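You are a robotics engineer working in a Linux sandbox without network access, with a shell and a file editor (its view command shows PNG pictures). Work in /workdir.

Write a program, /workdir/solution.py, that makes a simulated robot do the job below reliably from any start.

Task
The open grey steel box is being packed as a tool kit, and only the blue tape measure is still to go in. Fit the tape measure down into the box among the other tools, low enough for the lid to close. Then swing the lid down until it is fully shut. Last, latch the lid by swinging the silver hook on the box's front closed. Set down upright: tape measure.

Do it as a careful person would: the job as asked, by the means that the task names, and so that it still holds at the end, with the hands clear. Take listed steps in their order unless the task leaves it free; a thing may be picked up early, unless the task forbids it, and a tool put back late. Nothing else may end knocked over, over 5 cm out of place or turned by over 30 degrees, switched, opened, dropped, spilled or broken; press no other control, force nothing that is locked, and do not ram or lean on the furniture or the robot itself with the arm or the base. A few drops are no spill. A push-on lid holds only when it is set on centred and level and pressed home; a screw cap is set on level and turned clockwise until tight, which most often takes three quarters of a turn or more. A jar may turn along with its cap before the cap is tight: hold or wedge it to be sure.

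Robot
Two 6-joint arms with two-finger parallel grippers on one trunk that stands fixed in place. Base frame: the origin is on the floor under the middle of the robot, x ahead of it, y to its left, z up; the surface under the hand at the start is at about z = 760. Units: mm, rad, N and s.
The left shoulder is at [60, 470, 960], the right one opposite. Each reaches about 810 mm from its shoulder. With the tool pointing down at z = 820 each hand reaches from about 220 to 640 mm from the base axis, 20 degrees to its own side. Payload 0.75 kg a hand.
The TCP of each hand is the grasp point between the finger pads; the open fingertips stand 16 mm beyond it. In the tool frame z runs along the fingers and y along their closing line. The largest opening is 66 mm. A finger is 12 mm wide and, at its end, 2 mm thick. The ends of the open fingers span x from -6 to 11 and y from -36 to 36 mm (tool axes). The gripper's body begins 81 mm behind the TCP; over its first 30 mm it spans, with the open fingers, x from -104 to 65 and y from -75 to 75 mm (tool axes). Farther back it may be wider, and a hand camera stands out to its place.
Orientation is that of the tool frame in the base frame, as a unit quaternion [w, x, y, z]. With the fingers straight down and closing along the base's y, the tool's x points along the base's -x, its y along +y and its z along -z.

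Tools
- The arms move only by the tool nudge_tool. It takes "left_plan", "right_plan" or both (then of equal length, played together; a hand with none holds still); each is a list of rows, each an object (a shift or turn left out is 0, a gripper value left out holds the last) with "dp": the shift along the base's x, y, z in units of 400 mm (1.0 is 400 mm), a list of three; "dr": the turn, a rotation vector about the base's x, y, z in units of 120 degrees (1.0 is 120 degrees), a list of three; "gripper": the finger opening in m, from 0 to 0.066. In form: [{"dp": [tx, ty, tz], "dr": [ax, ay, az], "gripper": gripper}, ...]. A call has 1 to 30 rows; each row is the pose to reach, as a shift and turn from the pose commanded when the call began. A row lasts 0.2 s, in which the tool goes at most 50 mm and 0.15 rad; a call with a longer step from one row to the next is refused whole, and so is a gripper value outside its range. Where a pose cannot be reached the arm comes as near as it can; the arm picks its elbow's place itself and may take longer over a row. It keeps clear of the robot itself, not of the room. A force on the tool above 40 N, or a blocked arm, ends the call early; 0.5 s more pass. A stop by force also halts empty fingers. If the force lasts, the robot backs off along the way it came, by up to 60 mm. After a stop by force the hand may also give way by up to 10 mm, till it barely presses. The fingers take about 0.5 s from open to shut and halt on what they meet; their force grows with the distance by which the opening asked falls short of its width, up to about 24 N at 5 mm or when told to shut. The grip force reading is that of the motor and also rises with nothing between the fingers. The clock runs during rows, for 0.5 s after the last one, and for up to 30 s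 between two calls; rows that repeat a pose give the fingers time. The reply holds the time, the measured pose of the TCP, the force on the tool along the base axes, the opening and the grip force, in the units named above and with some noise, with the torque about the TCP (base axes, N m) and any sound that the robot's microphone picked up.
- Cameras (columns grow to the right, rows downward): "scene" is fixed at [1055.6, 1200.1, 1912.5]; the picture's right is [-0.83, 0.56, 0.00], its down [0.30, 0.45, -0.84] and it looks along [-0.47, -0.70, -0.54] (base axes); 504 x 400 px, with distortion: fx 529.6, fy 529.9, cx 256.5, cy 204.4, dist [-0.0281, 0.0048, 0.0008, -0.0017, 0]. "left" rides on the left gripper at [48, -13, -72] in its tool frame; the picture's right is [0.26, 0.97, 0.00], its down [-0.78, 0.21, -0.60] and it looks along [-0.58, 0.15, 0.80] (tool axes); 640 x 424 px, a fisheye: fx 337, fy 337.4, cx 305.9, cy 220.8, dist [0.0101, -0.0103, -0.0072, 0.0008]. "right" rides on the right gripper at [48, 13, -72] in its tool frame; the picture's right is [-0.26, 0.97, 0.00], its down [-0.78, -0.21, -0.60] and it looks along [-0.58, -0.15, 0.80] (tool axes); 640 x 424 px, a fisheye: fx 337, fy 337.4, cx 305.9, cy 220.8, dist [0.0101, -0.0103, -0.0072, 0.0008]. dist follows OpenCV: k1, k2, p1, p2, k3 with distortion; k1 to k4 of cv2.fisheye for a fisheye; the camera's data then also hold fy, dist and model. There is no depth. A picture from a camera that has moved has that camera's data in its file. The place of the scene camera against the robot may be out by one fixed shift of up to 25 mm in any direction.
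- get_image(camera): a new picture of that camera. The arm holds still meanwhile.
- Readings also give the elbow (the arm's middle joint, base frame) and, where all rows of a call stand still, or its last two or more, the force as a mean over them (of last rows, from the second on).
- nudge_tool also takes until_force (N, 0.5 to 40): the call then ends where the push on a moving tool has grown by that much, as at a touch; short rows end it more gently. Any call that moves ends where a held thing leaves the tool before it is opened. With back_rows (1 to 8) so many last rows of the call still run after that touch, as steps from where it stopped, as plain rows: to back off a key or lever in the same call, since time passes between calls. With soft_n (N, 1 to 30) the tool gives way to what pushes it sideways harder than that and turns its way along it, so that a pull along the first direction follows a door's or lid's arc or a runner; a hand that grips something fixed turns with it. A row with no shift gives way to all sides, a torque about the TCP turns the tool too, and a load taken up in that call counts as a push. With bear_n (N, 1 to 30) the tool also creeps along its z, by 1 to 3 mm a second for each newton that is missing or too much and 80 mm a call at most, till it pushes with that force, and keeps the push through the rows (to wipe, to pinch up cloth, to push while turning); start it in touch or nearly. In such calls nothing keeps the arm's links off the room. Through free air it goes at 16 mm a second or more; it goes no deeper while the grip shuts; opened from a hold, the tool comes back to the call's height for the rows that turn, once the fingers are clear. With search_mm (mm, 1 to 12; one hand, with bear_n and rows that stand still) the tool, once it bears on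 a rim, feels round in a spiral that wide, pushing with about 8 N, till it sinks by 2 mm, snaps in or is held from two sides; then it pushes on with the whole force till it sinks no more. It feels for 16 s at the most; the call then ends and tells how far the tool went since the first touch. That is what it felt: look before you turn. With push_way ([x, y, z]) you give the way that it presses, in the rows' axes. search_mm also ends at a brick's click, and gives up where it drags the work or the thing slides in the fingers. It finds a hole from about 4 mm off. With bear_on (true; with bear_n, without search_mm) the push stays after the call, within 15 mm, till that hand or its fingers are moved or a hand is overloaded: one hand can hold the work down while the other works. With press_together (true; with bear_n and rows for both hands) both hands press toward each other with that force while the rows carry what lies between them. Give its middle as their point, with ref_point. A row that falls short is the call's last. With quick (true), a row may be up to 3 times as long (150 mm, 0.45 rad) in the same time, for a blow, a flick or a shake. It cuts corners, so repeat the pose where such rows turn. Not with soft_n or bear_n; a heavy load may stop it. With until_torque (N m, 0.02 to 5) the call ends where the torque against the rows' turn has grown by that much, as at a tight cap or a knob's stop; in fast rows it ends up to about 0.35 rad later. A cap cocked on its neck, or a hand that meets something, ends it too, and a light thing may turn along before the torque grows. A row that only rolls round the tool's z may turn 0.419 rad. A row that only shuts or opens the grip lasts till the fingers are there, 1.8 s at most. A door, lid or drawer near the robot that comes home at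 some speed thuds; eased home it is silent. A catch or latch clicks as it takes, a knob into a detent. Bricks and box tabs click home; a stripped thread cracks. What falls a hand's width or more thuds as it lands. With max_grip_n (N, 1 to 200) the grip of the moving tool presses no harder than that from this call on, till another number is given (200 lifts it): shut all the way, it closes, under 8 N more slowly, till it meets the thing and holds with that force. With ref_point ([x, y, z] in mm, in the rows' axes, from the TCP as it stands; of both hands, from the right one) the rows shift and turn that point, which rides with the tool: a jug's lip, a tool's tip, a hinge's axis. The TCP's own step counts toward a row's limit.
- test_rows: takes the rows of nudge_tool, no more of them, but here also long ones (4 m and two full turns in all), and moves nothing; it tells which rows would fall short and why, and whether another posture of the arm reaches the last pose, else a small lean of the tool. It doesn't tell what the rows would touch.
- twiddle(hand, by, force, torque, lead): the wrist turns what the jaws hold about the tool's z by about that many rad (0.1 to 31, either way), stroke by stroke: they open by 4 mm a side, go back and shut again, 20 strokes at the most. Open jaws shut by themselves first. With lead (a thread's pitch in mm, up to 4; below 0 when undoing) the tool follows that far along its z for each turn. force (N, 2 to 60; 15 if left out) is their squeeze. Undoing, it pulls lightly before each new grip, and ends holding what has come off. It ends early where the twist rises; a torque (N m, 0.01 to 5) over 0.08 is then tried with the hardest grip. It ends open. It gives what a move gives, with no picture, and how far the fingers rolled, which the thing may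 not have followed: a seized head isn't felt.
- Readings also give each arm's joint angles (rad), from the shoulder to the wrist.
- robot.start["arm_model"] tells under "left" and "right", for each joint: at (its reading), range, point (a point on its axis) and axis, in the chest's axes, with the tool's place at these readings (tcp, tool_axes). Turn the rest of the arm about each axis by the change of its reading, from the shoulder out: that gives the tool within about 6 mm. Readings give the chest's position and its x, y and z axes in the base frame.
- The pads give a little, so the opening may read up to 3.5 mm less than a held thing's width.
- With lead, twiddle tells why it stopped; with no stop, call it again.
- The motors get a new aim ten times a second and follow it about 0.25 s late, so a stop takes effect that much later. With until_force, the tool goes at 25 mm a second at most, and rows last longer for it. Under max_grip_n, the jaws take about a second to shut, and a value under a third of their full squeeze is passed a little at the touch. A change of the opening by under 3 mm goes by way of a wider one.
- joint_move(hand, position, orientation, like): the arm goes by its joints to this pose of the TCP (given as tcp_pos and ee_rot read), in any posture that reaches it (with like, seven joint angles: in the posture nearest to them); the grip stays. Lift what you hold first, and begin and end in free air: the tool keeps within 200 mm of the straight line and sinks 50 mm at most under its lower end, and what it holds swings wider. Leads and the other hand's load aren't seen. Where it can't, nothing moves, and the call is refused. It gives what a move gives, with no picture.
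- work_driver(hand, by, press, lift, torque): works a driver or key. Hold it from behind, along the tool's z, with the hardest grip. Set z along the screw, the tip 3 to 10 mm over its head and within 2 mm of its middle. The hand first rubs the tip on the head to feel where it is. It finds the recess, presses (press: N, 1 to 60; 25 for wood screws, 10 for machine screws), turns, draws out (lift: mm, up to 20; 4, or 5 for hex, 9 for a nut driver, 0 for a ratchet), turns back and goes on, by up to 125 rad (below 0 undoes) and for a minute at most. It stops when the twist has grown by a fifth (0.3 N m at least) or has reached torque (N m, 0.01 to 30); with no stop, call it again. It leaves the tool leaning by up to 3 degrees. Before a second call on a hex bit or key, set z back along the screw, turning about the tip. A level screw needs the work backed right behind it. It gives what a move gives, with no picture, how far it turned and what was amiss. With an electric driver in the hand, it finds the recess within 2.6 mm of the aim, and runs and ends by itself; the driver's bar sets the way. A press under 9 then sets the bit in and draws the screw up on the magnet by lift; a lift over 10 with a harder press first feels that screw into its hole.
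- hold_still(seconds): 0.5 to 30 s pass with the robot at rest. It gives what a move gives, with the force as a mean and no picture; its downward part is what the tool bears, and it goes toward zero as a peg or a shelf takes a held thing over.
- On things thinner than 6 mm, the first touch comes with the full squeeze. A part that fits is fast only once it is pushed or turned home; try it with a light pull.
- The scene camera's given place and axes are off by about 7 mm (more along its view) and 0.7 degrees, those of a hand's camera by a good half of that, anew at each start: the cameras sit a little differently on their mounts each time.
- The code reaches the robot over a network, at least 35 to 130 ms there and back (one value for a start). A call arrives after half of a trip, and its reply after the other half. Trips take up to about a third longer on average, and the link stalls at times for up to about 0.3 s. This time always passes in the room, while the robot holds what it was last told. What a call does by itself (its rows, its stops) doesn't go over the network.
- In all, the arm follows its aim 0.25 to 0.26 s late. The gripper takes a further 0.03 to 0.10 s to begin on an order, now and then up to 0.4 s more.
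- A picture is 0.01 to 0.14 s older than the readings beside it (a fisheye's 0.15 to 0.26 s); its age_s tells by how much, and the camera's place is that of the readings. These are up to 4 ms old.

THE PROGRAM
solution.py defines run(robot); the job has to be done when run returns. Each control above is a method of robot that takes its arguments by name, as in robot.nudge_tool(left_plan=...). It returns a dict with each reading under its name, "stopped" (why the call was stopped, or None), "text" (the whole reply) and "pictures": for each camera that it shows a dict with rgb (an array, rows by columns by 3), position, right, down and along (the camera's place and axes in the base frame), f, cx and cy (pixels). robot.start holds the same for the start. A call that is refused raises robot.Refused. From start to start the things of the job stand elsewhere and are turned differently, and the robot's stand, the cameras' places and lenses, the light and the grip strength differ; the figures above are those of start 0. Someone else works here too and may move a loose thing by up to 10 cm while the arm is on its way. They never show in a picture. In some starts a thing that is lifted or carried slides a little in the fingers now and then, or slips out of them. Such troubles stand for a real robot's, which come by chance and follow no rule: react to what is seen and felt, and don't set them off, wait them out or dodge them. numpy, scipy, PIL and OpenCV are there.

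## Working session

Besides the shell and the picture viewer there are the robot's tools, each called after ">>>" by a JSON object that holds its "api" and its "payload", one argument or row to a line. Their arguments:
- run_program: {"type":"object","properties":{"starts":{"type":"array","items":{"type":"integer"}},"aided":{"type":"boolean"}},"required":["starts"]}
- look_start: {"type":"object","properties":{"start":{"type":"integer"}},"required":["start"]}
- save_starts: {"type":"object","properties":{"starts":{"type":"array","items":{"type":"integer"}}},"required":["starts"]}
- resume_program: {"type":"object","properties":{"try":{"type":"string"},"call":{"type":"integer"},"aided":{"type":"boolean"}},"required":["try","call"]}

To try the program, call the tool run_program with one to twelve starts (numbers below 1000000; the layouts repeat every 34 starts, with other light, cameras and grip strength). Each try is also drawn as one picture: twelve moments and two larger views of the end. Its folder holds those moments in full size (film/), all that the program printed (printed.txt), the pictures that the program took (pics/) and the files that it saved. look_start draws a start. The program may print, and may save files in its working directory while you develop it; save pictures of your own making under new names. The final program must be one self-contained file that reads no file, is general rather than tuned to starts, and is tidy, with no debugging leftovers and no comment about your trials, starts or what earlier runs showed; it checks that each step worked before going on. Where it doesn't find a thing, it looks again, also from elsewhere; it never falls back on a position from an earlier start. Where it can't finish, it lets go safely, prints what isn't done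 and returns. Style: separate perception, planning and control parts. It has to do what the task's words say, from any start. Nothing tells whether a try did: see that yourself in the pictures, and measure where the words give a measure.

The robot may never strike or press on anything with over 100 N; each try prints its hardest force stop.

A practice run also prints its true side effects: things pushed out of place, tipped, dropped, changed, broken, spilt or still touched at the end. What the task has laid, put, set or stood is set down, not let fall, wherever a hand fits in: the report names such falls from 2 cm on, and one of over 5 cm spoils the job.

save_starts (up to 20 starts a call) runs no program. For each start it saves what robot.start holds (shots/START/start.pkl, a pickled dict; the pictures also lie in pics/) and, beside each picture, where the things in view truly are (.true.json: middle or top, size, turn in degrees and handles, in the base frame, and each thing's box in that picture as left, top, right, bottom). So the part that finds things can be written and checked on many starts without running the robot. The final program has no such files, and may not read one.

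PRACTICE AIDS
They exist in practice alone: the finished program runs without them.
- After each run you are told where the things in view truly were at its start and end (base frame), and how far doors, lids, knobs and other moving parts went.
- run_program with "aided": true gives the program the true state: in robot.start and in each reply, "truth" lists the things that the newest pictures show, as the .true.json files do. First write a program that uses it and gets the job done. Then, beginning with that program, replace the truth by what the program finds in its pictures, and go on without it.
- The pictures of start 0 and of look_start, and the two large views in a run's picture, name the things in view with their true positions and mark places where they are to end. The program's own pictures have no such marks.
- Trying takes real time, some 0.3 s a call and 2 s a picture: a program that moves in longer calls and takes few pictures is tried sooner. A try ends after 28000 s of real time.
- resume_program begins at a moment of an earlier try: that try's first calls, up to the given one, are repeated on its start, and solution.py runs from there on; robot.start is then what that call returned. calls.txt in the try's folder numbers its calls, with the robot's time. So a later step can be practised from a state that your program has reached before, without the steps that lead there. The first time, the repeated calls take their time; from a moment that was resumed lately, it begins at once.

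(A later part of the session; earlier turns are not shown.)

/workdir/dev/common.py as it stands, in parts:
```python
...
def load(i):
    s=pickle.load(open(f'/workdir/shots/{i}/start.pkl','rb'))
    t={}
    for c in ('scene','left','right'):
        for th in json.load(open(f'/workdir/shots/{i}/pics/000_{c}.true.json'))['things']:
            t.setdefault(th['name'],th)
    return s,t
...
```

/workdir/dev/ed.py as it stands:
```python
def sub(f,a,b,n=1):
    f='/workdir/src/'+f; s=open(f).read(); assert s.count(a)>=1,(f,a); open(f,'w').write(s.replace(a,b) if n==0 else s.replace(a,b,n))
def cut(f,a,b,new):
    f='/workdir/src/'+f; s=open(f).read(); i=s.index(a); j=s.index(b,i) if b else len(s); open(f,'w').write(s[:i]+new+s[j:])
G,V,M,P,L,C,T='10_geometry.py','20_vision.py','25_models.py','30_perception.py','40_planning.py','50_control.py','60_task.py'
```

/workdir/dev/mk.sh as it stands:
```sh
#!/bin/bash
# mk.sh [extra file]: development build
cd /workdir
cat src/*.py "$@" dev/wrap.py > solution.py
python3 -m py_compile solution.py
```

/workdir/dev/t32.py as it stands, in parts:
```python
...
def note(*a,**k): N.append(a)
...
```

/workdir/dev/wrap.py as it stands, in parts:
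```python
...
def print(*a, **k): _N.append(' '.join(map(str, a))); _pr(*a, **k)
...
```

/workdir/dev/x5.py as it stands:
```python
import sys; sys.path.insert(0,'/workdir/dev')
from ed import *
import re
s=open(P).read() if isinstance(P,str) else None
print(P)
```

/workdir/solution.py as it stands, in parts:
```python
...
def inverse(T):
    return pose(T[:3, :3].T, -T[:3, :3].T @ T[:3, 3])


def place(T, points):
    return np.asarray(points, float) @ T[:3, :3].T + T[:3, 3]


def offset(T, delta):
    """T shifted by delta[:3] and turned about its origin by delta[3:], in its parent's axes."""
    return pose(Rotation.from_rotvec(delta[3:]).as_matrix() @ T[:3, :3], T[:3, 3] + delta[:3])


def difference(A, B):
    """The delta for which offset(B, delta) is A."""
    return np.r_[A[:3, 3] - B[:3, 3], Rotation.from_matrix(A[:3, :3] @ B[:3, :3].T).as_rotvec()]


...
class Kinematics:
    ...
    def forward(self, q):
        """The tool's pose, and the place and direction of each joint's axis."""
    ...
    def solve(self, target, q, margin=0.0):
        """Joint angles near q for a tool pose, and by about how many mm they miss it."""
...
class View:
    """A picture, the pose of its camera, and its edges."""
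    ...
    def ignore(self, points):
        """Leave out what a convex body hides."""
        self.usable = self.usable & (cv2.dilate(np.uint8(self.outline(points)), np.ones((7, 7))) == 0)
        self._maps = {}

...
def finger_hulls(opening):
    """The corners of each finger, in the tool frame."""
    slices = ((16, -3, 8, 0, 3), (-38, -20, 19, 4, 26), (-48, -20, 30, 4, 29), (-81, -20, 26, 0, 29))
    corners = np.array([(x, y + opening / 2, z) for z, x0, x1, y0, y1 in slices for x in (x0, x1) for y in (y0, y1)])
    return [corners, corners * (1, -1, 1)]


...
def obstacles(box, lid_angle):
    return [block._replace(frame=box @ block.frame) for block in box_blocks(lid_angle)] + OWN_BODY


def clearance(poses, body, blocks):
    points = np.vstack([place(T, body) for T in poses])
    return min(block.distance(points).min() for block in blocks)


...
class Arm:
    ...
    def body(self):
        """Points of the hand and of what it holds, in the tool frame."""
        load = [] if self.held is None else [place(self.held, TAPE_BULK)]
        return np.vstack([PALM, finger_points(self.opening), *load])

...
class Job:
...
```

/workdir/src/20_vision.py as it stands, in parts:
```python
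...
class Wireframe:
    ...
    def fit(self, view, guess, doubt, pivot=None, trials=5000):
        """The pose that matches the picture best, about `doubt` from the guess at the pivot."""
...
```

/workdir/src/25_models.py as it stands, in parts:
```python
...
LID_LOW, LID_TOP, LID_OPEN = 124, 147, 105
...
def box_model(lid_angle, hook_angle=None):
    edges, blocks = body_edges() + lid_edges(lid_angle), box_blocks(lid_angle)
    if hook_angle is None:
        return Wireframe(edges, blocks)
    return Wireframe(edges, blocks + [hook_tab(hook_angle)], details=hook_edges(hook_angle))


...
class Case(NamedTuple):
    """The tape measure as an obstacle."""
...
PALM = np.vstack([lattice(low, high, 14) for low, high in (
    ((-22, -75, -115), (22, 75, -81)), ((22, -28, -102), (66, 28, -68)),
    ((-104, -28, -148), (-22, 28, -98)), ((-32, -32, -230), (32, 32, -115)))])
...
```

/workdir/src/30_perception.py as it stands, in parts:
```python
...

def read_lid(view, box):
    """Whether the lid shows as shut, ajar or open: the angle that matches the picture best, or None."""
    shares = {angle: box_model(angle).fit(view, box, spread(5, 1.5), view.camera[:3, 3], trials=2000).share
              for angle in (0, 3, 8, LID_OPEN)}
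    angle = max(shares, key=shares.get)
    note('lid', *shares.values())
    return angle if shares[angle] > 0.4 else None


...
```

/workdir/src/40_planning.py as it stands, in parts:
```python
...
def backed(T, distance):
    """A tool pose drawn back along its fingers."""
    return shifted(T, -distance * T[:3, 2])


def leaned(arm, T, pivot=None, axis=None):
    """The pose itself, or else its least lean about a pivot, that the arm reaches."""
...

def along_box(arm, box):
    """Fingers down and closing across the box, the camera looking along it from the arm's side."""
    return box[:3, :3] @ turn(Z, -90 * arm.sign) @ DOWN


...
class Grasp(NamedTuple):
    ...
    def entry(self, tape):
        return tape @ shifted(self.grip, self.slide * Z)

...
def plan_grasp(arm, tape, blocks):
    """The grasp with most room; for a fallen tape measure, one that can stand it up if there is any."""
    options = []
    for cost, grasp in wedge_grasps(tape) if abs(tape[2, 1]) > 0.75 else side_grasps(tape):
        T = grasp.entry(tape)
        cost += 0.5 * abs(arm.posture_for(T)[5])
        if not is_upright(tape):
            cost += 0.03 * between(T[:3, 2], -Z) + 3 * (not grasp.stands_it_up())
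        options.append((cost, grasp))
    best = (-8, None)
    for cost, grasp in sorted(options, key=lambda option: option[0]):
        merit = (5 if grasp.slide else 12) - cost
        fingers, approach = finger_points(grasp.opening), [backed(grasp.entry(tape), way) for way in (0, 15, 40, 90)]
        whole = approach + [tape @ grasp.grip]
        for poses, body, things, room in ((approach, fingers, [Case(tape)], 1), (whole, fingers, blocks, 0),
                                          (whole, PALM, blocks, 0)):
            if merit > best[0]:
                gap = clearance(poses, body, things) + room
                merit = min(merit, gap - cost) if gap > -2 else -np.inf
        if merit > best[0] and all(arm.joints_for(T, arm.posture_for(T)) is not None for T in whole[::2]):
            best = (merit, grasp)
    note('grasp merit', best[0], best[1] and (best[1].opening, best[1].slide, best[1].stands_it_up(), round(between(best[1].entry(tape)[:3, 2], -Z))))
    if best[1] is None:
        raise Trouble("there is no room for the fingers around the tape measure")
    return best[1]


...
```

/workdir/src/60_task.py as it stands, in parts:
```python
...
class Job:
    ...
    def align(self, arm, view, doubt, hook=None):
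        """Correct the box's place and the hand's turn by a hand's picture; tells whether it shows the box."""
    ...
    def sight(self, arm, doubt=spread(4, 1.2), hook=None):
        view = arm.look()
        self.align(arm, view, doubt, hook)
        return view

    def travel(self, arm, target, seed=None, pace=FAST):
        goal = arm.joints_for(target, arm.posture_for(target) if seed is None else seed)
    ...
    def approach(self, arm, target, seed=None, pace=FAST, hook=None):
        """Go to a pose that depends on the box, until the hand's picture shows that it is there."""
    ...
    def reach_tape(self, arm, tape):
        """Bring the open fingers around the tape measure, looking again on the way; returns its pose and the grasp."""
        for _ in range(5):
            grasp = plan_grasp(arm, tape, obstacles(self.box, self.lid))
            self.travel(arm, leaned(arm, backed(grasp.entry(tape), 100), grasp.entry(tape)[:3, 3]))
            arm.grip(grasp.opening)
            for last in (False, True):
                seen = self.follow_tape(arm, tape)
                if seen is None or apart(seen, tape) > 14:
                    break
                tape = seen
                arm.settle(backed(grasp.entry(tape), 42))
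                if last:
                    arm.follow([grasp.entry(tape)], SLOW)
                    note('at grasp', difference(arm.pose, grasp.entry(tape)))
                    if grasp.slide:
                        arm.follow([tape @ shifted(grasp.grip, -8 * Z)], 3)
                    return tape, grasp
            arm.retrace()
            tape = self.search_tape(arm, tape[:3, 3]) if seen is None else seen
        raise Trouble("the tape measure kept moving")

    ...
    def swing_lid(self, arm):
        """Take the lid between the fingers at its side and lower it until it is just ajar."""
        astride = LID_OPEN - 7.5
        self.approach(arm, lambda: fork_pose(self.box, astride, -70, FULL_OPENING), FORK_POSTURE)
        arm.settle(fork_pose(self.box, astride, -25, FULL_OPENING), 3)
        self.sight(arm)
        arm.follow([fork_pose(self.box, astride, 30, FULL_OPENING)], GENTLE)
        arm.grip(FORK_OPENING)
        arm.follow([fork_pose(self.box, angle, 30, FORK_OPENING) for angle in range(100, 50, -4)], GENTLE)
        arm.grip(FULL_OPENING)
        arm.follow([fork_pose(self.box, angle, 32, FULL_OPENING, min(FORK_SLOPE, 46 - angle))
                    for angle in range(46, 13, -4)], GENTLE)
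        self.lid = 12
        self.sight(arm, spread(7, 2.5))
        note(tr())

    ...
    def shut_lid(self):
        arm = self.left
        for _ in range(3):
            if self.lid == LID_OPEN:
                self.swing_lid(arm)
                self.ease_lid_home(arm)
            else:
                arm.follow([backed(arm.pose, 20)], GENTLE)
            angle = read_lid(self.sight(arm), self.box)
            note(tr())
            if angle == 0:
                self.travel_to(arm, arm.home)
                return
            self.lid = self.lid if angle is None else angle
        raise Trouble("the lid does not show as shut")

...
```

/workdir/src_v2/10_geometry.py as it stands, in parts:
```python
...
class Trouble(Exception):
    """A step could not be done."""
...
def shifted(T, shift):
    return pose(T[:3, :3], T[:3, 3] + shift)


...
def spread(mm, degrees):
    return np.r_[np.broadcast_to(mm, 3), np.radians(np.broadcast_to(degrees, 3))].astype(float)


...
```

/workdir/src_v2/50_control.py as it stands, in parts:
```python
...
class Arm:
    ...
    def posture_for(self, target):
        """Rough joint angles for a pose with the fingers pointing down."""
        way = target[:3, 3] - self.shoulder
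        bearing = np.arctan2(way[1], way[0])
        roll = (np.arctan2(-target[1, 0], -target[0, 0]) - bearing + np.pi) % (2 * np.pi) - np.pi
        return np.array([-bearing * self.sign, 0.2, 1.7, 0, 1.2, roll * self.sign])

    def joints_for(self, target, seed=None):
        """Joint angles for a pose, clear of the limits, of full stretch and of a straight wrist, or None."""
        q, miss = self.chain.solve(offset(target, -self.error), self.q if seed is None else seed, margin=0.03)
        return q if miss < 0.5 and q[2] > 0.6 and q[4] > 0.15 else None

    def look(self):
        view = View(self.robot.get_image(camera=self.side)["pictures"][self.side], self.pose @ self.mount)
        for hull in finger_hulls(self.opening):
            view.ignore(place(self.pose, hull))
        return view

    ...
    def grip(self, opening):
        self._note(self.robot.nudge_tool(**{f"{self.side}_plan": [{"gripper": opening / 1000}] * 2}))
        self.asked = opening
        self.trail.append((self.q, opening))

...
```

```bash
cd /workdir; rm dev/x5.py; cp -r src src_v3; python3 - <<'E'
import sys; sys.path.insert(0,'/workdir/dev')
from ed import *
cut(P,'def read_lid','    angle = max(shares','''def read_lid(view, box, angles):
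    """The one of these angles at which the lid matches a hand's picture best, or None."""
    shares = {angle: box_model(angle).fit(view, box, spread(7, 2.5), view.camera[:3, 3], trials=3000).share
              for angle in angles}
''')
sub(T,'''        self.lid = 12
        self.sight(arm, spread(7, 2.5))
''','''        view = arm.look()
        self.lid = read_lid(view, self.box, np.arange(7.5, 22, 1.5))
        if self.lid is not None:
            self.align(arm, view, spread(7, 2.5))
''')
sub(T,'''            angle = read_lid(self.sight(arm), self.box)
''','''            angle = read_lid(self.sight(arm), self.box, (0, 3, 8, LID_OPEN))
''')
sub(T,'''            self.lid = self.lid if angle is None else angle
''','''            self.lid = LID_OPEN if angle == LID_OPEN else 0
            arm.seen_box = False
''')
E
sed -n '/# The lid/,/# The hook/p' src/60_task.py
```

```text
    # The lid

    def swing_lid(self, arm):
        """Take the lid between the fingers at its side and lower it until it is just ajar."""
        astride = LID_OPEN - 7.5
        self.approach(arm, lambda: fork_pose(self.box, astride, -70, FULL_OPENING), FORK_POSTURE)
        arm.settle(fork_pose(self.box, astride, -25, FULL_OPENING), 3)
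        self.sight(arm)
        arm.follow([fork_pose(self.box, astride, 30, FULL_OPENING)], GENTLE)
        arm.grip(FORK_OPENING)
        arm.follow([fork_pose(self.box, angle, 30, FORK_OPENING) for angle in range(100, 50, -4)], GENTLE)
        arm.grip(FULL_OPENING)
        arm.follow([fork_pose(self.box, angle, 32, FULL_OPENING, min(FORK_SLOPE, 46 - angle))
                    for angle in range(46, 13, -4)], GENTLE)
        view = arm.look()
        self.lid = read_lid(view, self.box, np.arange(7.5, 22, 1.5))
        if self.lid is not None:
            self.align(arm, view, spread(7, 2.5))
        note(tr())

    def ease_lid_home(self, arm):
        """Rest the lower finger on the rim and draw it out, so that the lid slides down its slope."""
        arm.follow([fork_pose(self.box, 8, 24, FULL_OPENING, FORK_SLOPE)], SLOW)
        if not arm.creep(-Z, 30):
            raise Trouble("the finger did not meet the box's rim")
        note('rest', place(inverse(self.box) @ arm.pose, (2, 36, 16)), arm.opening)
        outward = self.box[:3, 1]
        arm.follow([shifted(arm.pose, 33 * outward)], 1.5)
        self.lid = 0
        arm.mark()
        arm.follow([shifted(arm.pose, 50 * outward + 30 * Z)], GENTLE)
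        arm.mark()

    def shut_lid(self):
        arm = self.left
        for _ in range(3):
            if self.lid == LID_OPEN:
                self.swing_lid(arm)
                self.ease_lid_home(arm)
            else:
                arm.follow([backed(arm.pose, 20)], GENTLE)
            angle = read_lid(self.sight(arm), self.box, (0, 3, 8, LID_OPEN))
            note(tr())
            if angle == 0:
                self.travel_to(arm, arm.home)
                return
            self.lid = LID_OPEN if angle == LID_OPEN else 0
            arm.seen_box = False
        raise Trouble("the lid does not show as shut")

    # The hook
```

```bash
cd /workdir; python3 - <<'E'
import sys; sys.path.insert(0,'/workdir/dev')
from ed import *
sub(T,'''        self.lid = read_lid(view, self.box, np.arange(7.5, 22, 1.5))
        if self.lid is not None:
''','''        ajar = read_lid(view, self.box, np.arange(7.5, 22, 1.5))
        if ajar is not None:
            self.lid = ajar
''')
E
bash dev/final.sh; cat > dev/t41.py <<'E'
import sys,glob,pickle,time; sys.path.insert(0,'/workdir'); sys.path.insert(0,'/workdir/dev')
from solution import *
np.set_printoptions(suppress=True,linewidth=200)
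K=np.array([1,1,1,57.3,57.3,57.3]); B=[]; out=[]
def view(e,tool):
    v=View(e['rep']['pictures']['left'],tool@e['mount'])
    for hull in finger_hulls(e['opening']): v.ignore(place(tool,hull))
    return v
for r in sorted(glob.glob('/workdir/runs/02[38]*')+glob.glob('/workdir/runs/030*')+glob.glob('/workdir/runs/019*')):
    L=[e for e in pickle.load(open(r+'/log.pkl','rb'))['log'] if e['kind']=='pic' and e['cam']=='left' and 'lid' in e]
    k=[i for i,e in enumerate(L) if e['lid']==12]
    if not k or k[0]+1>=len(L) or 'read' not in L[k[0]]: continue
    p,e,n=L[k[0]-1:k[0]+2]
    tool=offset(e['read'],difference(p['tool'],p['read'])); ref=offset(e['read'],difference(n['tool'],n['read']))
    v=view(e,tool)
    t=e['rep']['truth']; t=t['things'] if isinstance(t,dict) else t; true=[x['now'] for x in t if x['name']=='battery box lid'][0]
    a=read_lid(v,e['box'],np.arange(7.5,22,1.5)); f=box_model(a).fit(v,e['box'],spread(7,2.5),tool[:3,3])
    B.append(difference(e['box']@inverse(f.pose)@tool,ref)*K)
    v=view(n,n['tool']); S=[box_model(a).fit(v,n['box'],spread(7,2.5),v.camera[:3,3],trials=3000).share for a in (0,3,8,105)]
    out.append((round(a-true,1),round(S[0],2),round(S[0]-max(S[1:]),2)))
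print(out); M=B; print(np.round(np.mean(M,0),1),np.round(np.std(M,0),1),np.round(np.abs(M).max(0),1))
E
timeout 570 python3 dev/t41.py | sed 's/np.float64//g'
```

```text
1497 lines
once: []
[]
[((0.3), 0.71, 0.19), ((0.7), 0.76, 0.18), ((0.3), 0.71, 0.22), ((-0.4), 0.73, 0.19), ((-0.3), 0.7, 0.2), ((1.1), 0.6, 0.02), ((0.0), 0.72, 0.21), ((-0.4), 0.73, 0.21), ((0.3), 0.73, 0.2), ((0.2), 0.66, 0.16), ((0.0), 0.62, 0.03), ((0.3), 0.76, 0.18), ((0.5), 0.69, 0.12), ((-0.4), 0.54, 0.02), ((0.1), 0.72, 0.19), ((0.4), 0.72, 0.22), ((0.5), 0.73, 0.2), ((0.7), 0.66, 0.18), ((-0.3), 0.71, 0.16), ((-0.2), 0.72, 0.19), ((0.0), 0.67, 0.14), ((0.6), 0.72, 0.15), ((-0.2), 0.58, -0.01), ((0.7), 0.69, 0.12), ((1.6), 0.64, 0.04), ((0.8), 0.73, 0.23), ((0.2), 0.72, 0.14), ((-0.1), 0.72, 0.17), ((0.0), 0.66, 0.19), ((-0.4), 0.65, 0.12), ((0.2), 0.7, 0.17), ((0.4), 0.72, 0.19), ((0.2), 0.7, 0.21), ((-0.1), 0.72, 0.22), ((-1.1), 0.71, 0.2), ((-0.1), 0.68, 0.14), ((-0.2), 0.7, 0.18), ((0.6), 0.69, 0.25)]
[ 0.1  0.5 -0.  -0.1 -0.2 -0. ] [1.1 1.1 1.4 0.2 0.6 0.3] [3.3 2.8 3.3 0.5 1.5 0.7]
```

```bash
cd /workdir; cat > dev/t42.py <<'E'
import sys,glob,pickle,time; sys.path.insert(0,'/workdir'); sys.path.insert(0,'/workdir/dev')
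from solution import *
np.set_printoptions(suppress=True,linewidth=200)
def view(e,tool):
    v=View(e['rep']['pictures']['left'],tool@e['mount'])
    for hull in finger_hulls(e['opening']): v.ignore(place(tool,hull))
    return v
out=[]
for r in sorted(glob.glob('/workdir/runs/02[38]*')+glob.glob('/workdir/runs/030*')+glob.glob('/workdir/runs/019*')):
    L=[e for e in pickle.load(open(r+'/log.pkl','rb'))['log'] if e['kind']=='pic' and e['cam']=='left' and 'lid' in e]
    k=[i for i,e in enumerate(L) if e['lid']==12]
    if not k or k[0]+1>=len(L) or 'read' not in L[k[0]]: continue
    n=L[k[0]+1]; v=view(n,n['tool']); F=[box_model(a).fit(v,n['box'],spread(7,2.5),v.camera[:3,3],trials=3000) for a in (0,3,8)]
    out.append((np.round(place(inverse(n['box']),v.camera[:3,3])).tolist(),r[-11:],[(round(f.share,2),round(f.matched)) for f in F]))
for o in sorted(out): print(*o)
E
timeout 570 python3 dev/t42.py | sed 's/np.float64//g'
```

```text
[-104.0, 314.0, 242.0] 028_start85 [(0.58, 207), (0.59, 180), (0.37, 146)]
[-104.0, 317.0, 242.0] 023_start69 [(0.54, 192), (0.53, 158), (0.35, 129)]
[-103.0, 314.0, 245.0] 023_start66 [(0.62, 220), (0.59, 181), (0.39, 141)]
[-103.0, 319.0, 248.0] 028_start88 [(0.64, 228), (0.6, 183), (0.41, 147)]
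[-102.0, 324.0, 252.0] 019_start61 [(0.6, 214), (0.58, 177), (0.35, 130)]
[-101.0, 316.0, 239.0] 019_start62 [(0.72, 159), (0.51, 142), (0.45, 120)]
[-100.0, 315.0, 247.0] 019_start55 [(0.76, 299), (0.58, 165), (0.51, 184)]
[-100.0, 320.0, 249.0] 028_start77 [(0.73, 231), (0.51, 152), (0.54, 194)]
[-100.0, 321.0, 248.0] 30_start100 [(0.72, 159), (0.59, 164), (0.53, 189)]
[-100.0, 322.0, 249.0] 023_start67 [(0.76, 295), (0.57, 155), (0.4, 128)]
[-99.0, 313.0, 244.0] 028_start79 [(0.71, 155), (0.55, 153), (0.41, 110)]
[-99.0, 313.0, 245.0] 028_start84 [(0.72, 160), (0.57, 159), (0.43, 117)]
[-99.0, 313.0, 245.0] 30_start101 [(0.72, 161), (0.55, 155), (0.43, 116)]
[-99.0, 314.0, 245.0] 030_start99 [(0.69, 240), (0.44, 126), (0.41, 110)]
[-98.0, 309.0, 240.0] 030_start98 [(0.7, 158), (0.52, 152), (0.45, 126)]
[-98.0, 313.0, 243.0] 028_start76 [(0.72, 152), (0.5, 118), (0.41, 111)]
[-98.0, 316.0, 244.0] 030_start93 [(0.72, 153), (0.54, 142), (0.42, 111)]
[-98.0, 318.0, 244.0] 019_start58 [(0.7, 145), (0.51, 127), (0.44, 117)]
[-97.0, 314.0, 244.0] 028_start89 [(0.73, 151), (0.51, 132), (0.43, 113)]
[-97.0, 315.0, 247.0] 019_start56 [(0.71, 150), (0.5, 131), (0.42, 114)]
[-97.0, 320.0, 244.0] 028_start86 [(0.69, 144), (0.57, 153), (0.45, 120)]
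[-96.0, 310.0, 239.0] 019_start54 [(0.71, 151), (0.51, 138), (0.47, 126)]
[-96.0, 311.0, 243.0] 028_start78 [(0.66, 134), (0.48, 122), (0.39, 101)]
[-96.0, 311.0, 244.0] 028_start75 [(0.72, 148), (0.52, 121), (0.41, 106)]
[-96.0, 313.0, 235.0] 030_start91 [(0.65, 136), (0.53, 140), (0.47, 126)]
[-96.0, 314.0, 244.0] 030_start92 [(0.7, 150), (0.53, 142), (0.46, 125)]
[-96.0, 315.0, 242.0] 030_start90 [(0.66, 139), (0.47, 125), (0.43, 114)]
[-95.0, 319.0, 239.0] 023_start68 [(0.69, 138), (0.56, 144), (0.46, 118)]
[-95.0, 319.0, 250.0] 030_start95 [(0.72, 147), (0.5, 132), (0.46, 126)]
[-94.0, 305.0, 236.0] 019_start65 [(0.66, 136), (0.51, 126), (0.46, 123)]
[-94.0, 320.0, 248.0] 019_start64 [(0.73, 150), (0.53, 126), (0.47, 126)]
[-93.0, 309.0, 239.0] 028_start81 [(0.72, 151), (0.54, 129), (0.43, 110)]
[-93.0, 310.0, 241.0] 019_start57 [(0.73, 146), (0.54, 123), (0.4, 97)]
[-93.0, 312.0, 244.0] 030_start97 [(0.68, 133), (0.54, 120), (0.45, 113)]
[-93.0, 318.0, 239.0] 028_start83 [(0.67, 126), (0.53, 115), (0.46, 109)]
[-92.0, 309.0, 238.0] 030_start96 [(0.71, 141), (0.51, 115), (0.45, 108)]
[-92.0, 312.0, 244.0] 030_start94 [(0.7, 137), (0.49, 108), (0.41, 97)]
[-90.0, 311.0, 241.0] 019_start63 [(0.73, 137), (0.52, 111), (0.46, 106)]
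```

```bash
cd /workdir; python3 - <<'E'
import sys; sys.path.insert(0,'/workdir/dev')
from ed import *
sub(T,'''        outward = self.box[:3, 1]
''','''        rearward, outward = self.box[:3, :2].T
''')
sub(T,'shifted(arm.pose, 50 * outward + 30 * Z)','shifted(arm.pose, 50 * outward + 20 * rearward + 30 * Z)')
E
bash dev/mk.sh
```

```text
(no output)
```

>>> {"api": "run_program", "payload": {
  "starts": [106,104,85,69],
  "aided": true
}}

```text
start 106: the program ran to its end; ended at 185 s after 84 calls; force stops 0; side effects: none; picture: runs/034_start106/film.png
truly, at the start (base frame, mm): tape measure middle [503.0, 245.0, 793.0], turned -177.0 degrees; safe box top [420.0, -50.0, 764.0], turned -90.0 degrees; battery box lid middle [568.0, -49.0, 980.0], turned to 105.0 degrees (shut 0.0, open 105.0); battery box hook middle [311.0, -76.0, 857.0], turned to 70.0 degrees (shut 0.0, open 70.0); sanding block middle [400.0, 360.0, 775.0], turned -90.0 degrees
truly, at the end (base frame, mm): battery box lid middle [418.0, -49.0, 904.0], turned to -0.0 degrees (shut 0.0, open 105.0); battery box hook middle [311.0, -57.0, 880.0], turned to 0.0 degrees (shut 0.0, open 70.0); sanding block middle [400.0, 360.0, 775.0], turned -90.0 degrees
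truly, parts that move: battery box lid turns from 0 (shut) to 105 (open) degrees: 105 at the start, -0 to 105 on the way, -0 at the end; battery box hook turns from 0 (shut) to 70 (open) degrees: 70 at the start, -0 to 70 on the way, 0 at the end
The tape measure stands in the box, the lid is shut and the hook is closed.

start 104: the program ran to its end; ended at 183 s after 80 calls; force stops 0; side effects: none; picture: runs/034_start104/film.png
truly, at the start (base frame, mm): tape measure middle [533.0, 333.0, 793.0], turned -141.0 degrees; safe box top [470.0, 0.0, 764.0], turned -90.0 degrees; battery box lid middle [618.0, 1.0, 980.0], turned to 105.0 degrees (shut 0.0, open 105.0); battery box hook middle [361.0, -26.0, 857.0], turned to 70.0 degrees (shut 0.0, open 70.0); sanding block middle [450.0, 410.0, 775.0], turned -90.0 degrees
truly, at the end (base frame, mm): battery box lid middle [468.0, 1.0, 904.0], turned to -0.0 degrees (shut 0.0, open 105.0); battery box hook middle [361.0, -7.0, 880.0], turned to 0.0 degrees (shut 0.0, open 70.0); sanding block middle [450.0, 410.0, 775.0], turned -90.0 degrees
truly, parts that move: battery box lid turns from 0 (shut) to 105 (open) degrees: 105 at the start, -0 to 105 on the way, -0 at the end; battery box hook turns from 0 (shut) to 70 (open) degrees: 70 at the start, -0 to 70 on the way, 0 at the end; hot air switch slides from 0 (shut) to 10 (open) mm: 0 at the start, 0 to 0 on the way, 0 at the end
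The tape measure stands in the box, the lid is shut and the hook is closed.

start 85: the program ran to its end; ended at 111 s after 51 calls; force stops 1, the hardest at 40 N; side effects: tape measure tipped; tape measure was dropped, not set down; tape measure was let fall 12 cm into its place; picture: runs/034_start85/film.png
truly, at the start (base frame, mm): tape measure middle [390.0, 275.0, 793.0], turned -36.0 degrees; safe box top [370.0, 0.0, 764.0], turned -90.0 degrees; battery box lid middle [518.0, 1.0, 980.0], turned to 105.0 degrees (shut 0.0, open 105.0); battery box hook middle [261.0, -26.0, 857.0], turned to 70.0 degrees (shut 0.0, open 70.0); sanding block middle [350.0, 410.0, 775.0], turned -90.0 degrees
truly, at the end (base frame, mm): tape measure middle [430.0, 230.0, 776.0], turned -106.0 degrees; safe box top [370.0, -2.0, 764.0], turned -90.0 degrees; battery box lid middle [518.0, -2.0, 980.0], turned to 105.0 degrees (shut 0.0, open 105.0); battery box hook middle [261.0, -27.0, 857.0], turned to 70.0 degrees (shut 0.0, open 70.0); sanding block middle [350.0, 410.0, 775.0], turned -90.0 degrees; solder reel middle [555.0, 435.0, 779.0], turned -90.0 degrees
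truly, parts that move: battery box lid turns from 0 (shut) to 105 (open) degrees: 105 at the start, 105 to 105 on the way, 105 at the end; battery box hook turns from 0 (shut) to 70 (open) degrees: 70 at the start, 70 to 70 on the way, 70 at the end; hot air switch slides from 0 (shut) to 10 (open) mm: 0 at the start, 0 to 0 on the way, 0 at the end
Looking again: the tape measure slipped out of the fingers.
Looking again: the tape measure slipped out of the fingers.
Stopped: the left arm was stopped: stopped in row 13 (left hand): the force on the tool passed its limit at 40 N (the readings are from after the stop); the commanded pose is now the measured one. Not done: standing the tape measure in the box, shutting the lid, latching the hook.

start 69: the program ran to its end; ended at 180 s after 81 calls; force stops 0; side effects: none; picture: runs/034_start69/film.png
truly, at the start (base frame, mm): tape measure middle [386.0, 187.0, 793.0], turned 1.0 degrees; safe box top [351.0, -73.0, 764.0], turned -93.0 degrees; battery box lid middle [499.0, -80.0, 980.0], turned to 105.0 degrees (shut 0.0, open 105.0); battery box hook middle [241.0, -93.0, 857.0], turned to 70.0 degrees (shut 0.0, open 70.0); sanding block middle [350.0, 310.0, 775.0], turned -90.0 degrees; black propeller middle [611.0, -397.0, 874.0], turned -134.0 degrees; motor bell middle [627.0, -413.0, 874.0], turned to 0.0 degrees (shut 0.0, open 360.0)
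truly, at the end (base frame, mm): battery box lid middle [350.0, -70.0, 904.0], turned to -0.0 degrees (shut 0.0, open 105.0); battery box hook middle [242.0, -73.0, 880.0], turned to 0.0 degrees (shut 0.0, open 70.0); sanding block middle [350.0, 310.0, 775.0], turned -90.0 degrees; black propeller middle [611.0, -397.0, 874.0], turned -134.0 degrees; motor bell middle [627.0, -413.0, 874.0], turned to 0.0 degrees (shut 0.0, open 360.0)
truly, parts that move: battery box lid turns from 0 (shut) to 105 (open) degrees: 105 at the start, -0 to 105 on the way, -0 at the end; battery box hook turns from 0 (shut) to 70 (open) degrees: 70 at the start, -0 to 70 on the way, 0 at the end; motor bell turns from 0 (shut) to 360 (open) degrees: 0 at the start, 0 to 0 on the way, 0 at the end
The tape measure stands in the box, the lid is shut and the hook is closed.
```

```bash
cd /workdir; cat runs/034_start85/notes.txt | cut -c1-250; python3 dev/st.py 034_start85; grep -h ": lid" runs/034*/notes.txt
```

```text
1: box [351.4 -12.2 771.6 0.5]
3: track_box 0.68 0.68 [0.2 0.7 0.2 -0.0 0.0 0.1]
4: sight 0.78 278 [370.3 -1.9 764.3 0.5] [0.0 0.0 0.0 1.0 -0.1 2.3]
4: spot [-42.0 112.1 4.0] 0.02
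6: sight 0.71 302 [373.8 2.0 763.6 0.5] [0.0 0.0 0.0 0.2 0.4 2.3]
6: find_tape [392.3 278.1 764.7 -35.0] 0.11 0.50
6: grasp merit 11.96 (66, 0, True, 0)
9: sight 0.75 63 [372.3 -2.2 761.8 0.5] [0.0 -0.0 0.0 1.3 0.5 2.9]
9: track [388.9 272.7 764.7 -35.0] 0.55
13: sight 0.83 32 [372.3 -2.2 761.8 0.5] [0.0 -0.0 0.0 1.3 0.5 2.9]
13: track [388.8 271.9 763.8 -34.9] 0.55
17: at grasp [0.7 -1.6 1.9 -0.3 -0.0 0.5]
20: track [1.1 -0.2 54.8 -179.9] 0.41
20: held [2.7 -0.2 21.3] 0.34 31.60
  [22] time_s: 40.8 heard: thud stopped in row 3 (left hand): the held thing left the tool; the commanded pose is now the measured one
Looking again: the tape measure slipped out of the fingers.
25: sight 0.71 258 [373.8 -1.9 761.7 0.5] [0.0 0.0 0.0 0.7 0.3 3.4]
25: find_tape [350.8 300.6 778.2 -94.6] 90.03 0.63
25: now [-20.5 302.7 16.4 -95.1] 90.00  box [370.0, 0.0]  lid 105.0 hook 70.0
27: sight 0.61 260 [374.5 1.1 758.5 0.5] [0.0 0.0 0.0 -0.5 0.5 2.6]
27: grasp merit 8.67 (66, 11, True, 28)
30: sight 0.87 8 [374.5 1.1 758.5 0.5] [0.0 0.0 0.0 -0.5 0.5 2.6]
30: track [350.7 295.6 778.2 -93.8] 0.39
32: sight 0 0 [374.5 1.1 758.5 0.5] [0.0 0.0 0.0 -0.5 0.5 2.6]
32: track [350.5 297.1 777.4 -96.5] 0.24
36: at grasp [1.2 -1.4 1.3 -0.3 0.3 0.1]
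40: track [47.6 0.0 32.9 -89.8] 0.28
40: held [18.0 1.4 17.1] -61.81 65.10
41: clearing [395.0 300.7 758.5]
41: set down merit 29.23 True
  [43] time_s: 83.9 stopped in row 14 (left hand): the held thing left the tool; the commanded pose is now the measured one
Looking again: the tape measure slipped out of the fingers.
46: sight 0.68 251 [373.3 -1.9 762.5 0.5] [0.0 0.0 0.0 0.3 1.1 3.3]
46: find_tape [399.3 238.1 779.4 -105.8] 90.17 0.52
46: now [28.0 239.8 16.9 -106.3] 90.00  box [370.0, 0.0]  lid 105.0 hook 70.0
48: sight 0.59 252 [373.5 0.6 758.7 0.5] [0.0 0.0 0.0 -0.5 0.5 2.5]
48: grasp merit 2.53 (66, 11, True, 28)
  [49] time_s: 107.3 stops so far: 1, the hardest at 40 N stopped in row 13 (left hand): the force on the tool passed its limit at 40 N (the readings are from after the stop); the commanded pose is now the measured one
Stopped: the left arm was stopped: stopped in row 13 (left hand): the force on the tool passed its limit at 40 N (the readings are from after the stop); the commanded pose is now the measured one. Not done: standing the tape measure in the box, shutt
034_start85 T[390, 275, 793] SLIP(5.5s z159 thud) T[382, 299, 776] T[381, 298, 787] T[430, 230, 776] held [21, 17] ['Stopped: the left arm was stopped: stopped in row 13 (left hand): the ']
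53: lid 0.36 0.36 0.56 0.68 0.68 0.62 0.52 0.32 0.31 0.24
65: lid 0.74 0.51 0.44 0.31
60: lid 0.38 0.38 0.43 0.51 0.59 0.62 0.54 0.44 0.28 0.38
70: lid 0.73 0.51 0.44 0.31
56: lid 0.43 0.59 0.66 0.68 0.57 0.53 0.39 0.38 0.36 0.34
66: lid 0.68 0.46 0.43 0.29
```

View /workdir/runs/034_start85/film.png

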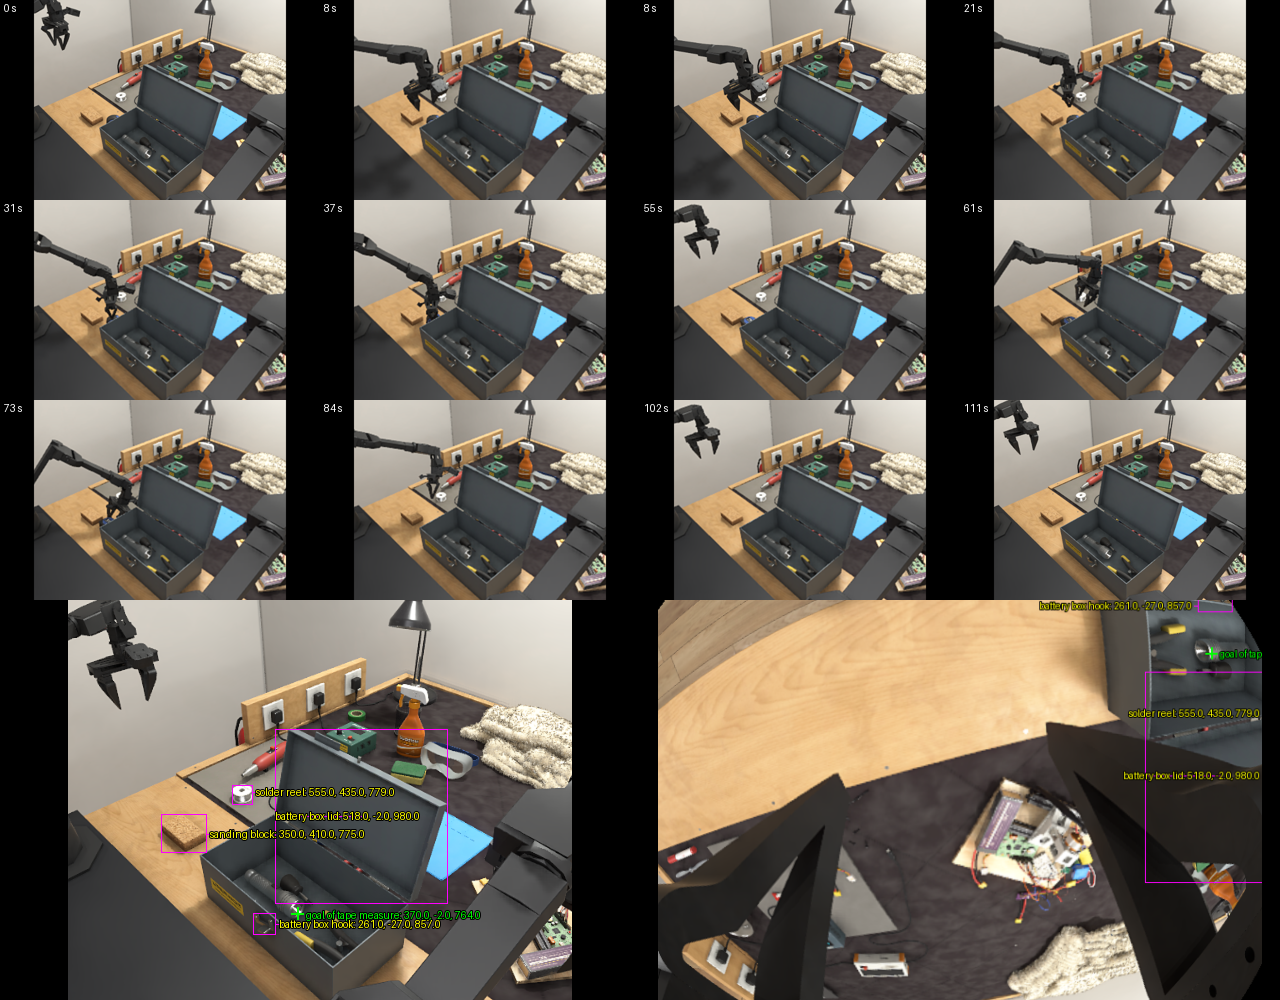

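```bash
cd /workdir; cp solution.py dev/cur_dev.py; bash dev/final.sh >/dev/null; cat > dev/t43.py <<'E'
import sys,glob,pickle,time; sys.path.insert(0,'/workdir'); sys.path.insert(0,'/workdir/dev')
from solution import *
np.set_printoptions(suppress=True,linewidth=200,precision=2)
d=pickle.load(open('/workdir/runs/034_start85/log.pkl','rb'))
class R: start=d['start']
j=Job(R); st=pickle.loads(d['snap'][48]); vars(j).update(st['job']); vars(j.left).update(st['left']); a=j.left
e=d['log'][48]; print(e['rep']['text']); rows=e['kw']['left_plan']; print(len(rows))
B=obstacles(j.box,105); begin=a.chain.forward(a.q+a.lead)[0]; q=a.q
for k,r in enumerate(rows):
    T=offset(begin,np.r_[np.array(r['dp'])*400,np.array(r['dr'])*np.radians(120)]); q=a.chain.solve(T,q)[0]; U=offset(T,a.error)
    pts=a.chain.forward(q)[1]
    print(k+1,np.round(place(inverse(j.box),U[:3,3])),U[:3,2],q,'clr',np.round([clearance([U],a.body(),[b]) for b in B]).min(), 'wrist',np.round(place(inverse(j.box),pts[4])),'elbow',np.round(place(inverse(j.box),pts[2])))
E
python3 dev/t43.py
```

```text
time_s: 107.3
left_tcp_pos: [512.7, 274.5, 917.8]
left_ee_rot: [-0.169, 0.249, 0.954, -0.003]
left_contact_force: [29.3, -12.8, 0.7]
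left_torque: [0.12, 0.4, 0.01]
left_grip_width: 66.2
left_grip_force: 0.1
left_joint angles: [0.387, 0.815, 0.0, 0.808, 0.052, 1.854, -0.12]
left_elbow: [298.5, 370.9, 1123.3]
right_tcp_pos: [300.4, -469.8, 1158.1]
right_ee_rot: [-0.003, -0.003, 1.0, -0.002]
right_contact_force: [0.0, -0.5, 0.7]
right_torque: [0.0, -0.03, 0.03]
right_grip_width: 66.2
right_grip_force: 0.1
right_joint angles: [0.003, -0.337, 0.0, 1.585, -0.003, 1.901, -0.002]
right_elbow: [17.4, -473.4, 1264.7]
left joints allow a turn about the tool's z of: [2.793, -3.142]
chest position: [-0.1, 0.0, 960.2]
chest axes: [[1.0, 0.0, 0.0], [0.0, 1.0, 0.0], [0.0, 0.0, 1.0]]
stops so far: 1, the hardest at 40 N
stopped in row 13 (left hand): the force on the tool passed its limit at 40 N (the readings are from after the stop); the commanded pose is now the measured one
13
1 [-20. 533. 317.] [ 0.01 -0.01 -1.  ] [-0.22 -0.22  1.76  0.    1.58 -1.83] clr 182.0 wrist [-25. 533. 516.] elbow [-318.  470.  507.]
2 [  7. 519. 314.] [-0.02 -0.02 -1.  ] [-0.16 -0.12  1.67  0.01  1.61 -1.66] clr 206.0 wrist [  9. 521. 514.] elbow [-288.  475.  507.]
3 [ 33. 501. 308.] [-0.05 -0.03 -1.  ] [-0.1  -0.02  1.58  0.01  1.63 -1.5 ] clr 228.0 wrist [ 41. 504. 508.] elbow [-257.  477.  503.]
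4 [ 58. 480. 300.] [-0.08 -0.04 -1.  ] [-0.04  0.08  1.48  0.02  1.66 -1.33] clr 213.0 wrist [ 73. 484. 499.] elbow [-227.  475.  496.]
5 [ 80. 456. 288.] [-0.12 -0.04 -0.99] [ 0.02  0.18  1.39  0.03  1.68 -1.16] clr 178.0 wrist [102. 461. 487.] elbow [-198.  469.  486.]
6 [100. 430. 274.] [-0.15 -0.03 -0.99] [ 0.08  0.28  1.3   0.03  1.71 -0.99] clr 144.0 wrist [129. 434. 472.] elbow [-170.  460.  473.]
7 [116. 401. 258.] [-0.19 -0.03 -0.98] [ 0.14  0.38  1.2   0.04  1.74 -0.82] clr 114.0 wrist [152. 404. 454.] elbow [-145.  448.  458.]
8 [129. 371. 239.] [-0.22 -0.02 -0.98] [ 0.2   0.48  1.11  0.04  1.76 -0.65] clr 87.0 wrist [171. 371. 434.] elbow [-122.  433.  440.]
9 [138. 340. 218.] [-0.25 -0.   -0.97] [ 0.26  0.58  1.01  0.05  1.79 -0.48] clr 73.0 wrist [187. 336. 412.] elbow [-103.  415.  419.]
10 [143. 308. 195.] [-0.28  0.01 -0.96] [ 0.32  0.68  0.92  0.05  1.81 -0.31] clr 37.0 wrist [197. 300. 387.] elbow [-87. 397. 397.]
11 [143. 276. 170.] [-0.31  0.04 -0.95] [ 0.38  0.78  0.83  0.06  1.84 -0.14] clr -0.0 wrist [203. 264. 360.] elbow [-75. 376. 372.]
12 [138. 244. 144.] [-0.34  0.06 -0.94] [0.44 0.88 0.73 0.07 1.87 0.03] clr -1.0 wrist [204. 227. 332.] elbow [-66. 356. 346.]
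13 [129. 214. 117.] [-0.37  0.09 -0.93] [0.5  0.98 0.64 0.07 1.89 0.19] clr -1.0 wrist [200. 190. 302.] elbow [-62. 335. 318.]
```

```bash
cd /workdir; python3 - <<'E'
import sys; sys.path.insert(0,'/workdir/dev')
from ed import *
sub(L,'''def along_box(arm, box):''','''def standoff(arm, entry):
    """Where the hand first looks at what it is about to grip."""
    return leaned(arm, backed(entry, 100), entry[:3, 3])


def along_box(arm, box):''')
cut(L,'''        whole = approach + [tape @ grasp.grip]''','''    note('grasp merit\'''','''        whole = approach + [tape @ grasp.grip]
        for poses, body, things, least in ((approach, fingers, [Case(tape)], -3), (whole, fingers, blocks, 1),
                                           (whole, PALM, blocks, 3)):
            if merit > best[0]:
                gap = clearance(poses, body, things)
                merit = min(merit, gap - cost) if gap > least else -np.inf
        if merit > best[0] and all(arm.joints_for(T, arm.posture_for(T)) is not None for T in whole[::2]):
            if clearance([standoff(arm, approach[0])], PALM, blocks) > 5:
                best = (merit, grasp)
''')
sub(L,'''        if all(q is not None for q in postures):
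            merit = min(clearance(poses, PALM, blocks), 40) - 4 * np.abs(postures[0] - arm.q).max()
''','''        room = clearance(poses, PALM, blocks)
        if room > 5 and all(q is not None for q in postures):
            merit = min(room, 40) - 4 * np.abs(postures[0] - arm.q).max()
''')
sub(L,'''    if best[0] < -10:
        raise Trouble("there is no room to set''','''    if best[1] is None:
        raise Trouble("there is no room to set''')
sub(T,'leaned(arm, backed(grasp.entry(tape), 100), grasp.entry(tape)[:3, 3])','standoff(arm, grasp.entry(tape))')
E
sed -n '/^def plan_grasp/,/^def hold_over/p' src/40_planning.py; python3 dev/marg.py 019 023 028 030 031 | grep grasp; cat dev/e9.py; ls shots | tr '\n' ' '
```

```text
def plan_grasp(arm, tape, blocks):
    """The grasp with most room; for a fallen tape measure, one that can stand it up if there is any."""
    options = []
    for cost, grasp in wedge_grasps(tape) if abs(tape[2, 1]) > 0.75 else side_grasps(tape):
        T = grasp.entry(tape)
        cost += 0.5 * abs(arm.posture_for(T)[5])
        if not is_upright(tape):
            cost += 0.03 * between(T[:3, 2], -Z) + 3 * (not grasp.stands_it_up())
        options.append((cost, grasp))
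    best = (-8, None)
    for cost, grasp in sorted(options, key=lambda option: option[0]):
        merit = (5 if grasp.slide else 12) - cost
        fingers, approach = finger_points(grasp.opening), [backed(grasp.entry(tape), way) for way in (0, 15, 40, 90)]
        whole = approach + [tape @ grasp.grip]
        for poses, body, things, least in ((approach, fingers, [Case(tape)], -3), (whole, fingers, blocks, 1),
                                           (whole, PALM, blocks, 3)):
            if merit > best[0]:
                gap = clearance(poses, body, things)
                merit = min(merit, gap - cost) if gap > least else -np.inf
        if merit > best[0] and all(arm.joints_for(T, arm.posture_for(T)) is not None for T in whole[::2]):
            if clearance([standoff(arm, approach[0])], PALM, blocks) > 5:
                best = (merit, grasp)
    note('grasp merit', best[0], best[1] and (best[1].opening, best[1].slide, best[1].stands_it_up(), round(between(best[1].entry(tape)[:3, 2], -Z))))
    if best[1] is None:
        raise Trouble("there is no room for the fingers around the tape measure")
    return best[1]


def plan_set_down(arm, point, standing, blocks):
    """The hand's pose that sets the held tape measure down at a point: on its foot, or else toward its side."""
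    held = arm.held[:3, :3]
    up = held[:, 2] if standing else min(held[:, 1], -held[:, 1], key=lambda side: side[2])
    leaning = toward(DOWN @ up, Z, MOST_LEAN if standing else 42) @ DOWN
    best = (-np.inf, None)
    for yaw in range(0, 360, 10):
        rotation = turn(Z, yaw) @ leaning
        T = pose(rotation, point + hub_height(rotation @ held) * Z - rotation @ place(arm.held, TAPE_HUB))
        poses = [T, shifted(T, 80 * Z), backed(T, 70)]
        postures = [arm.joints_for(U, arm.posture_for(U)) for U in poses]
        room = clearance(poses, PALM, blocks)
        if room > 5 and all(q is not None for q in postures):
            merit = min(room, 40) - 4 * np.abs(postures[0] - arm.q).max()
            if not standing:
                merit -= 25 * abs(rotation @ held[:, 2] @ unit((point - arm.shoulder) * (1, 1, 0)))
            best = max(best, (merit, T), key=lambda option: option[0])
    note('set down merit', best[0], standing)
    if best[1] is None:
        raise Trouble("there is no room to set the tape measure down")
    return best[1]


def hold_over(arm, box, foot):
grasp merit | 65 | med | 11.5 | 1.92 031/5 | 5.36 028/84 | 8.13 028/84 | 8.18 028/84 | 9.47 028/81

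def tt():
    t = _L.truth or []; t = t['things'] if isinstance(t, dict) else t; t = {x['name']: x for x in t}.get('tape measure')
    return t and (t['centre'],t['yaw'],t['tilt'])
def topple(job,rng,kind):
    try: _topple(job,rng,kind)
    except Lost: note("LOST in topple"); job.rise(job.left)
def _topple(job,rng,kind):
    arm=job.left
    tape,grasp=job.pick_tape(arm,job.search_tape(arm,attitudes=STANDING))
    for k in range(400):
        if kind==0: R=turn(Y,rng.choice((-1,1))*rng.uniform(56,62)); h=rng.uniform(65,72)
        else: R=turn(X,rng.choice((-1,1))*rng.uniform(35,48))@turn(Y,rng.uniform(-15,15)); h=rng.uniform(55,62)
        p=place(job.box,(rng.uniform(-40,50),rng.uniform(250,320),h))
        T=pose(turn(Z,rng.uniform(0,360))@DOWN@R,p); q=arm.joints_for(T,arm.posture_for(T)); U=shifted(T,80*Z)
        if q is not None and q[4]>.4 and arm.joints_for(U,q) is not None and clearance([T,U,backed(T,70)],PALM,obstacles(job.box,job.lid)+[Block(job.box,(-500,-900,-50),(500,900,30))])>8: break
    job.travel(arm,U,q); arm.follow([T],GENTLE); arm.held=None; arm.grip(66); arm.follow([backed(arm.pose,70)]); job.rise(arm)
_search=Job.search_tape
def _search2(self,arm,near=None,attitudes=ANY_ATTITUDE):
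    if not getattr(self,'toppled',0):
        self.toppled=1; rng=np.random.default_rng(int(_L.start['pictures']['scene']['rgb'].sum()))
        topple(self,rng,int(rng.random()<.6)); note('TOPPLED'); attitudes=ANY_ATTITUDE
    T=_search(self,arm,near,attitudes); note('truth',tt()); return T
Job.search_tape=_search2
def run(robot):
    job=Job(robot)
    try: job.pack_tape(); print('packed')
    except Trouble as t: print('FAIL',t)
0 1 10 11 12 13 14 15 16 17 18 19 2 20 21 22 23 24 25 26 27 28 29 3 30 31 32 33 4 5 6 7 8 9 
```

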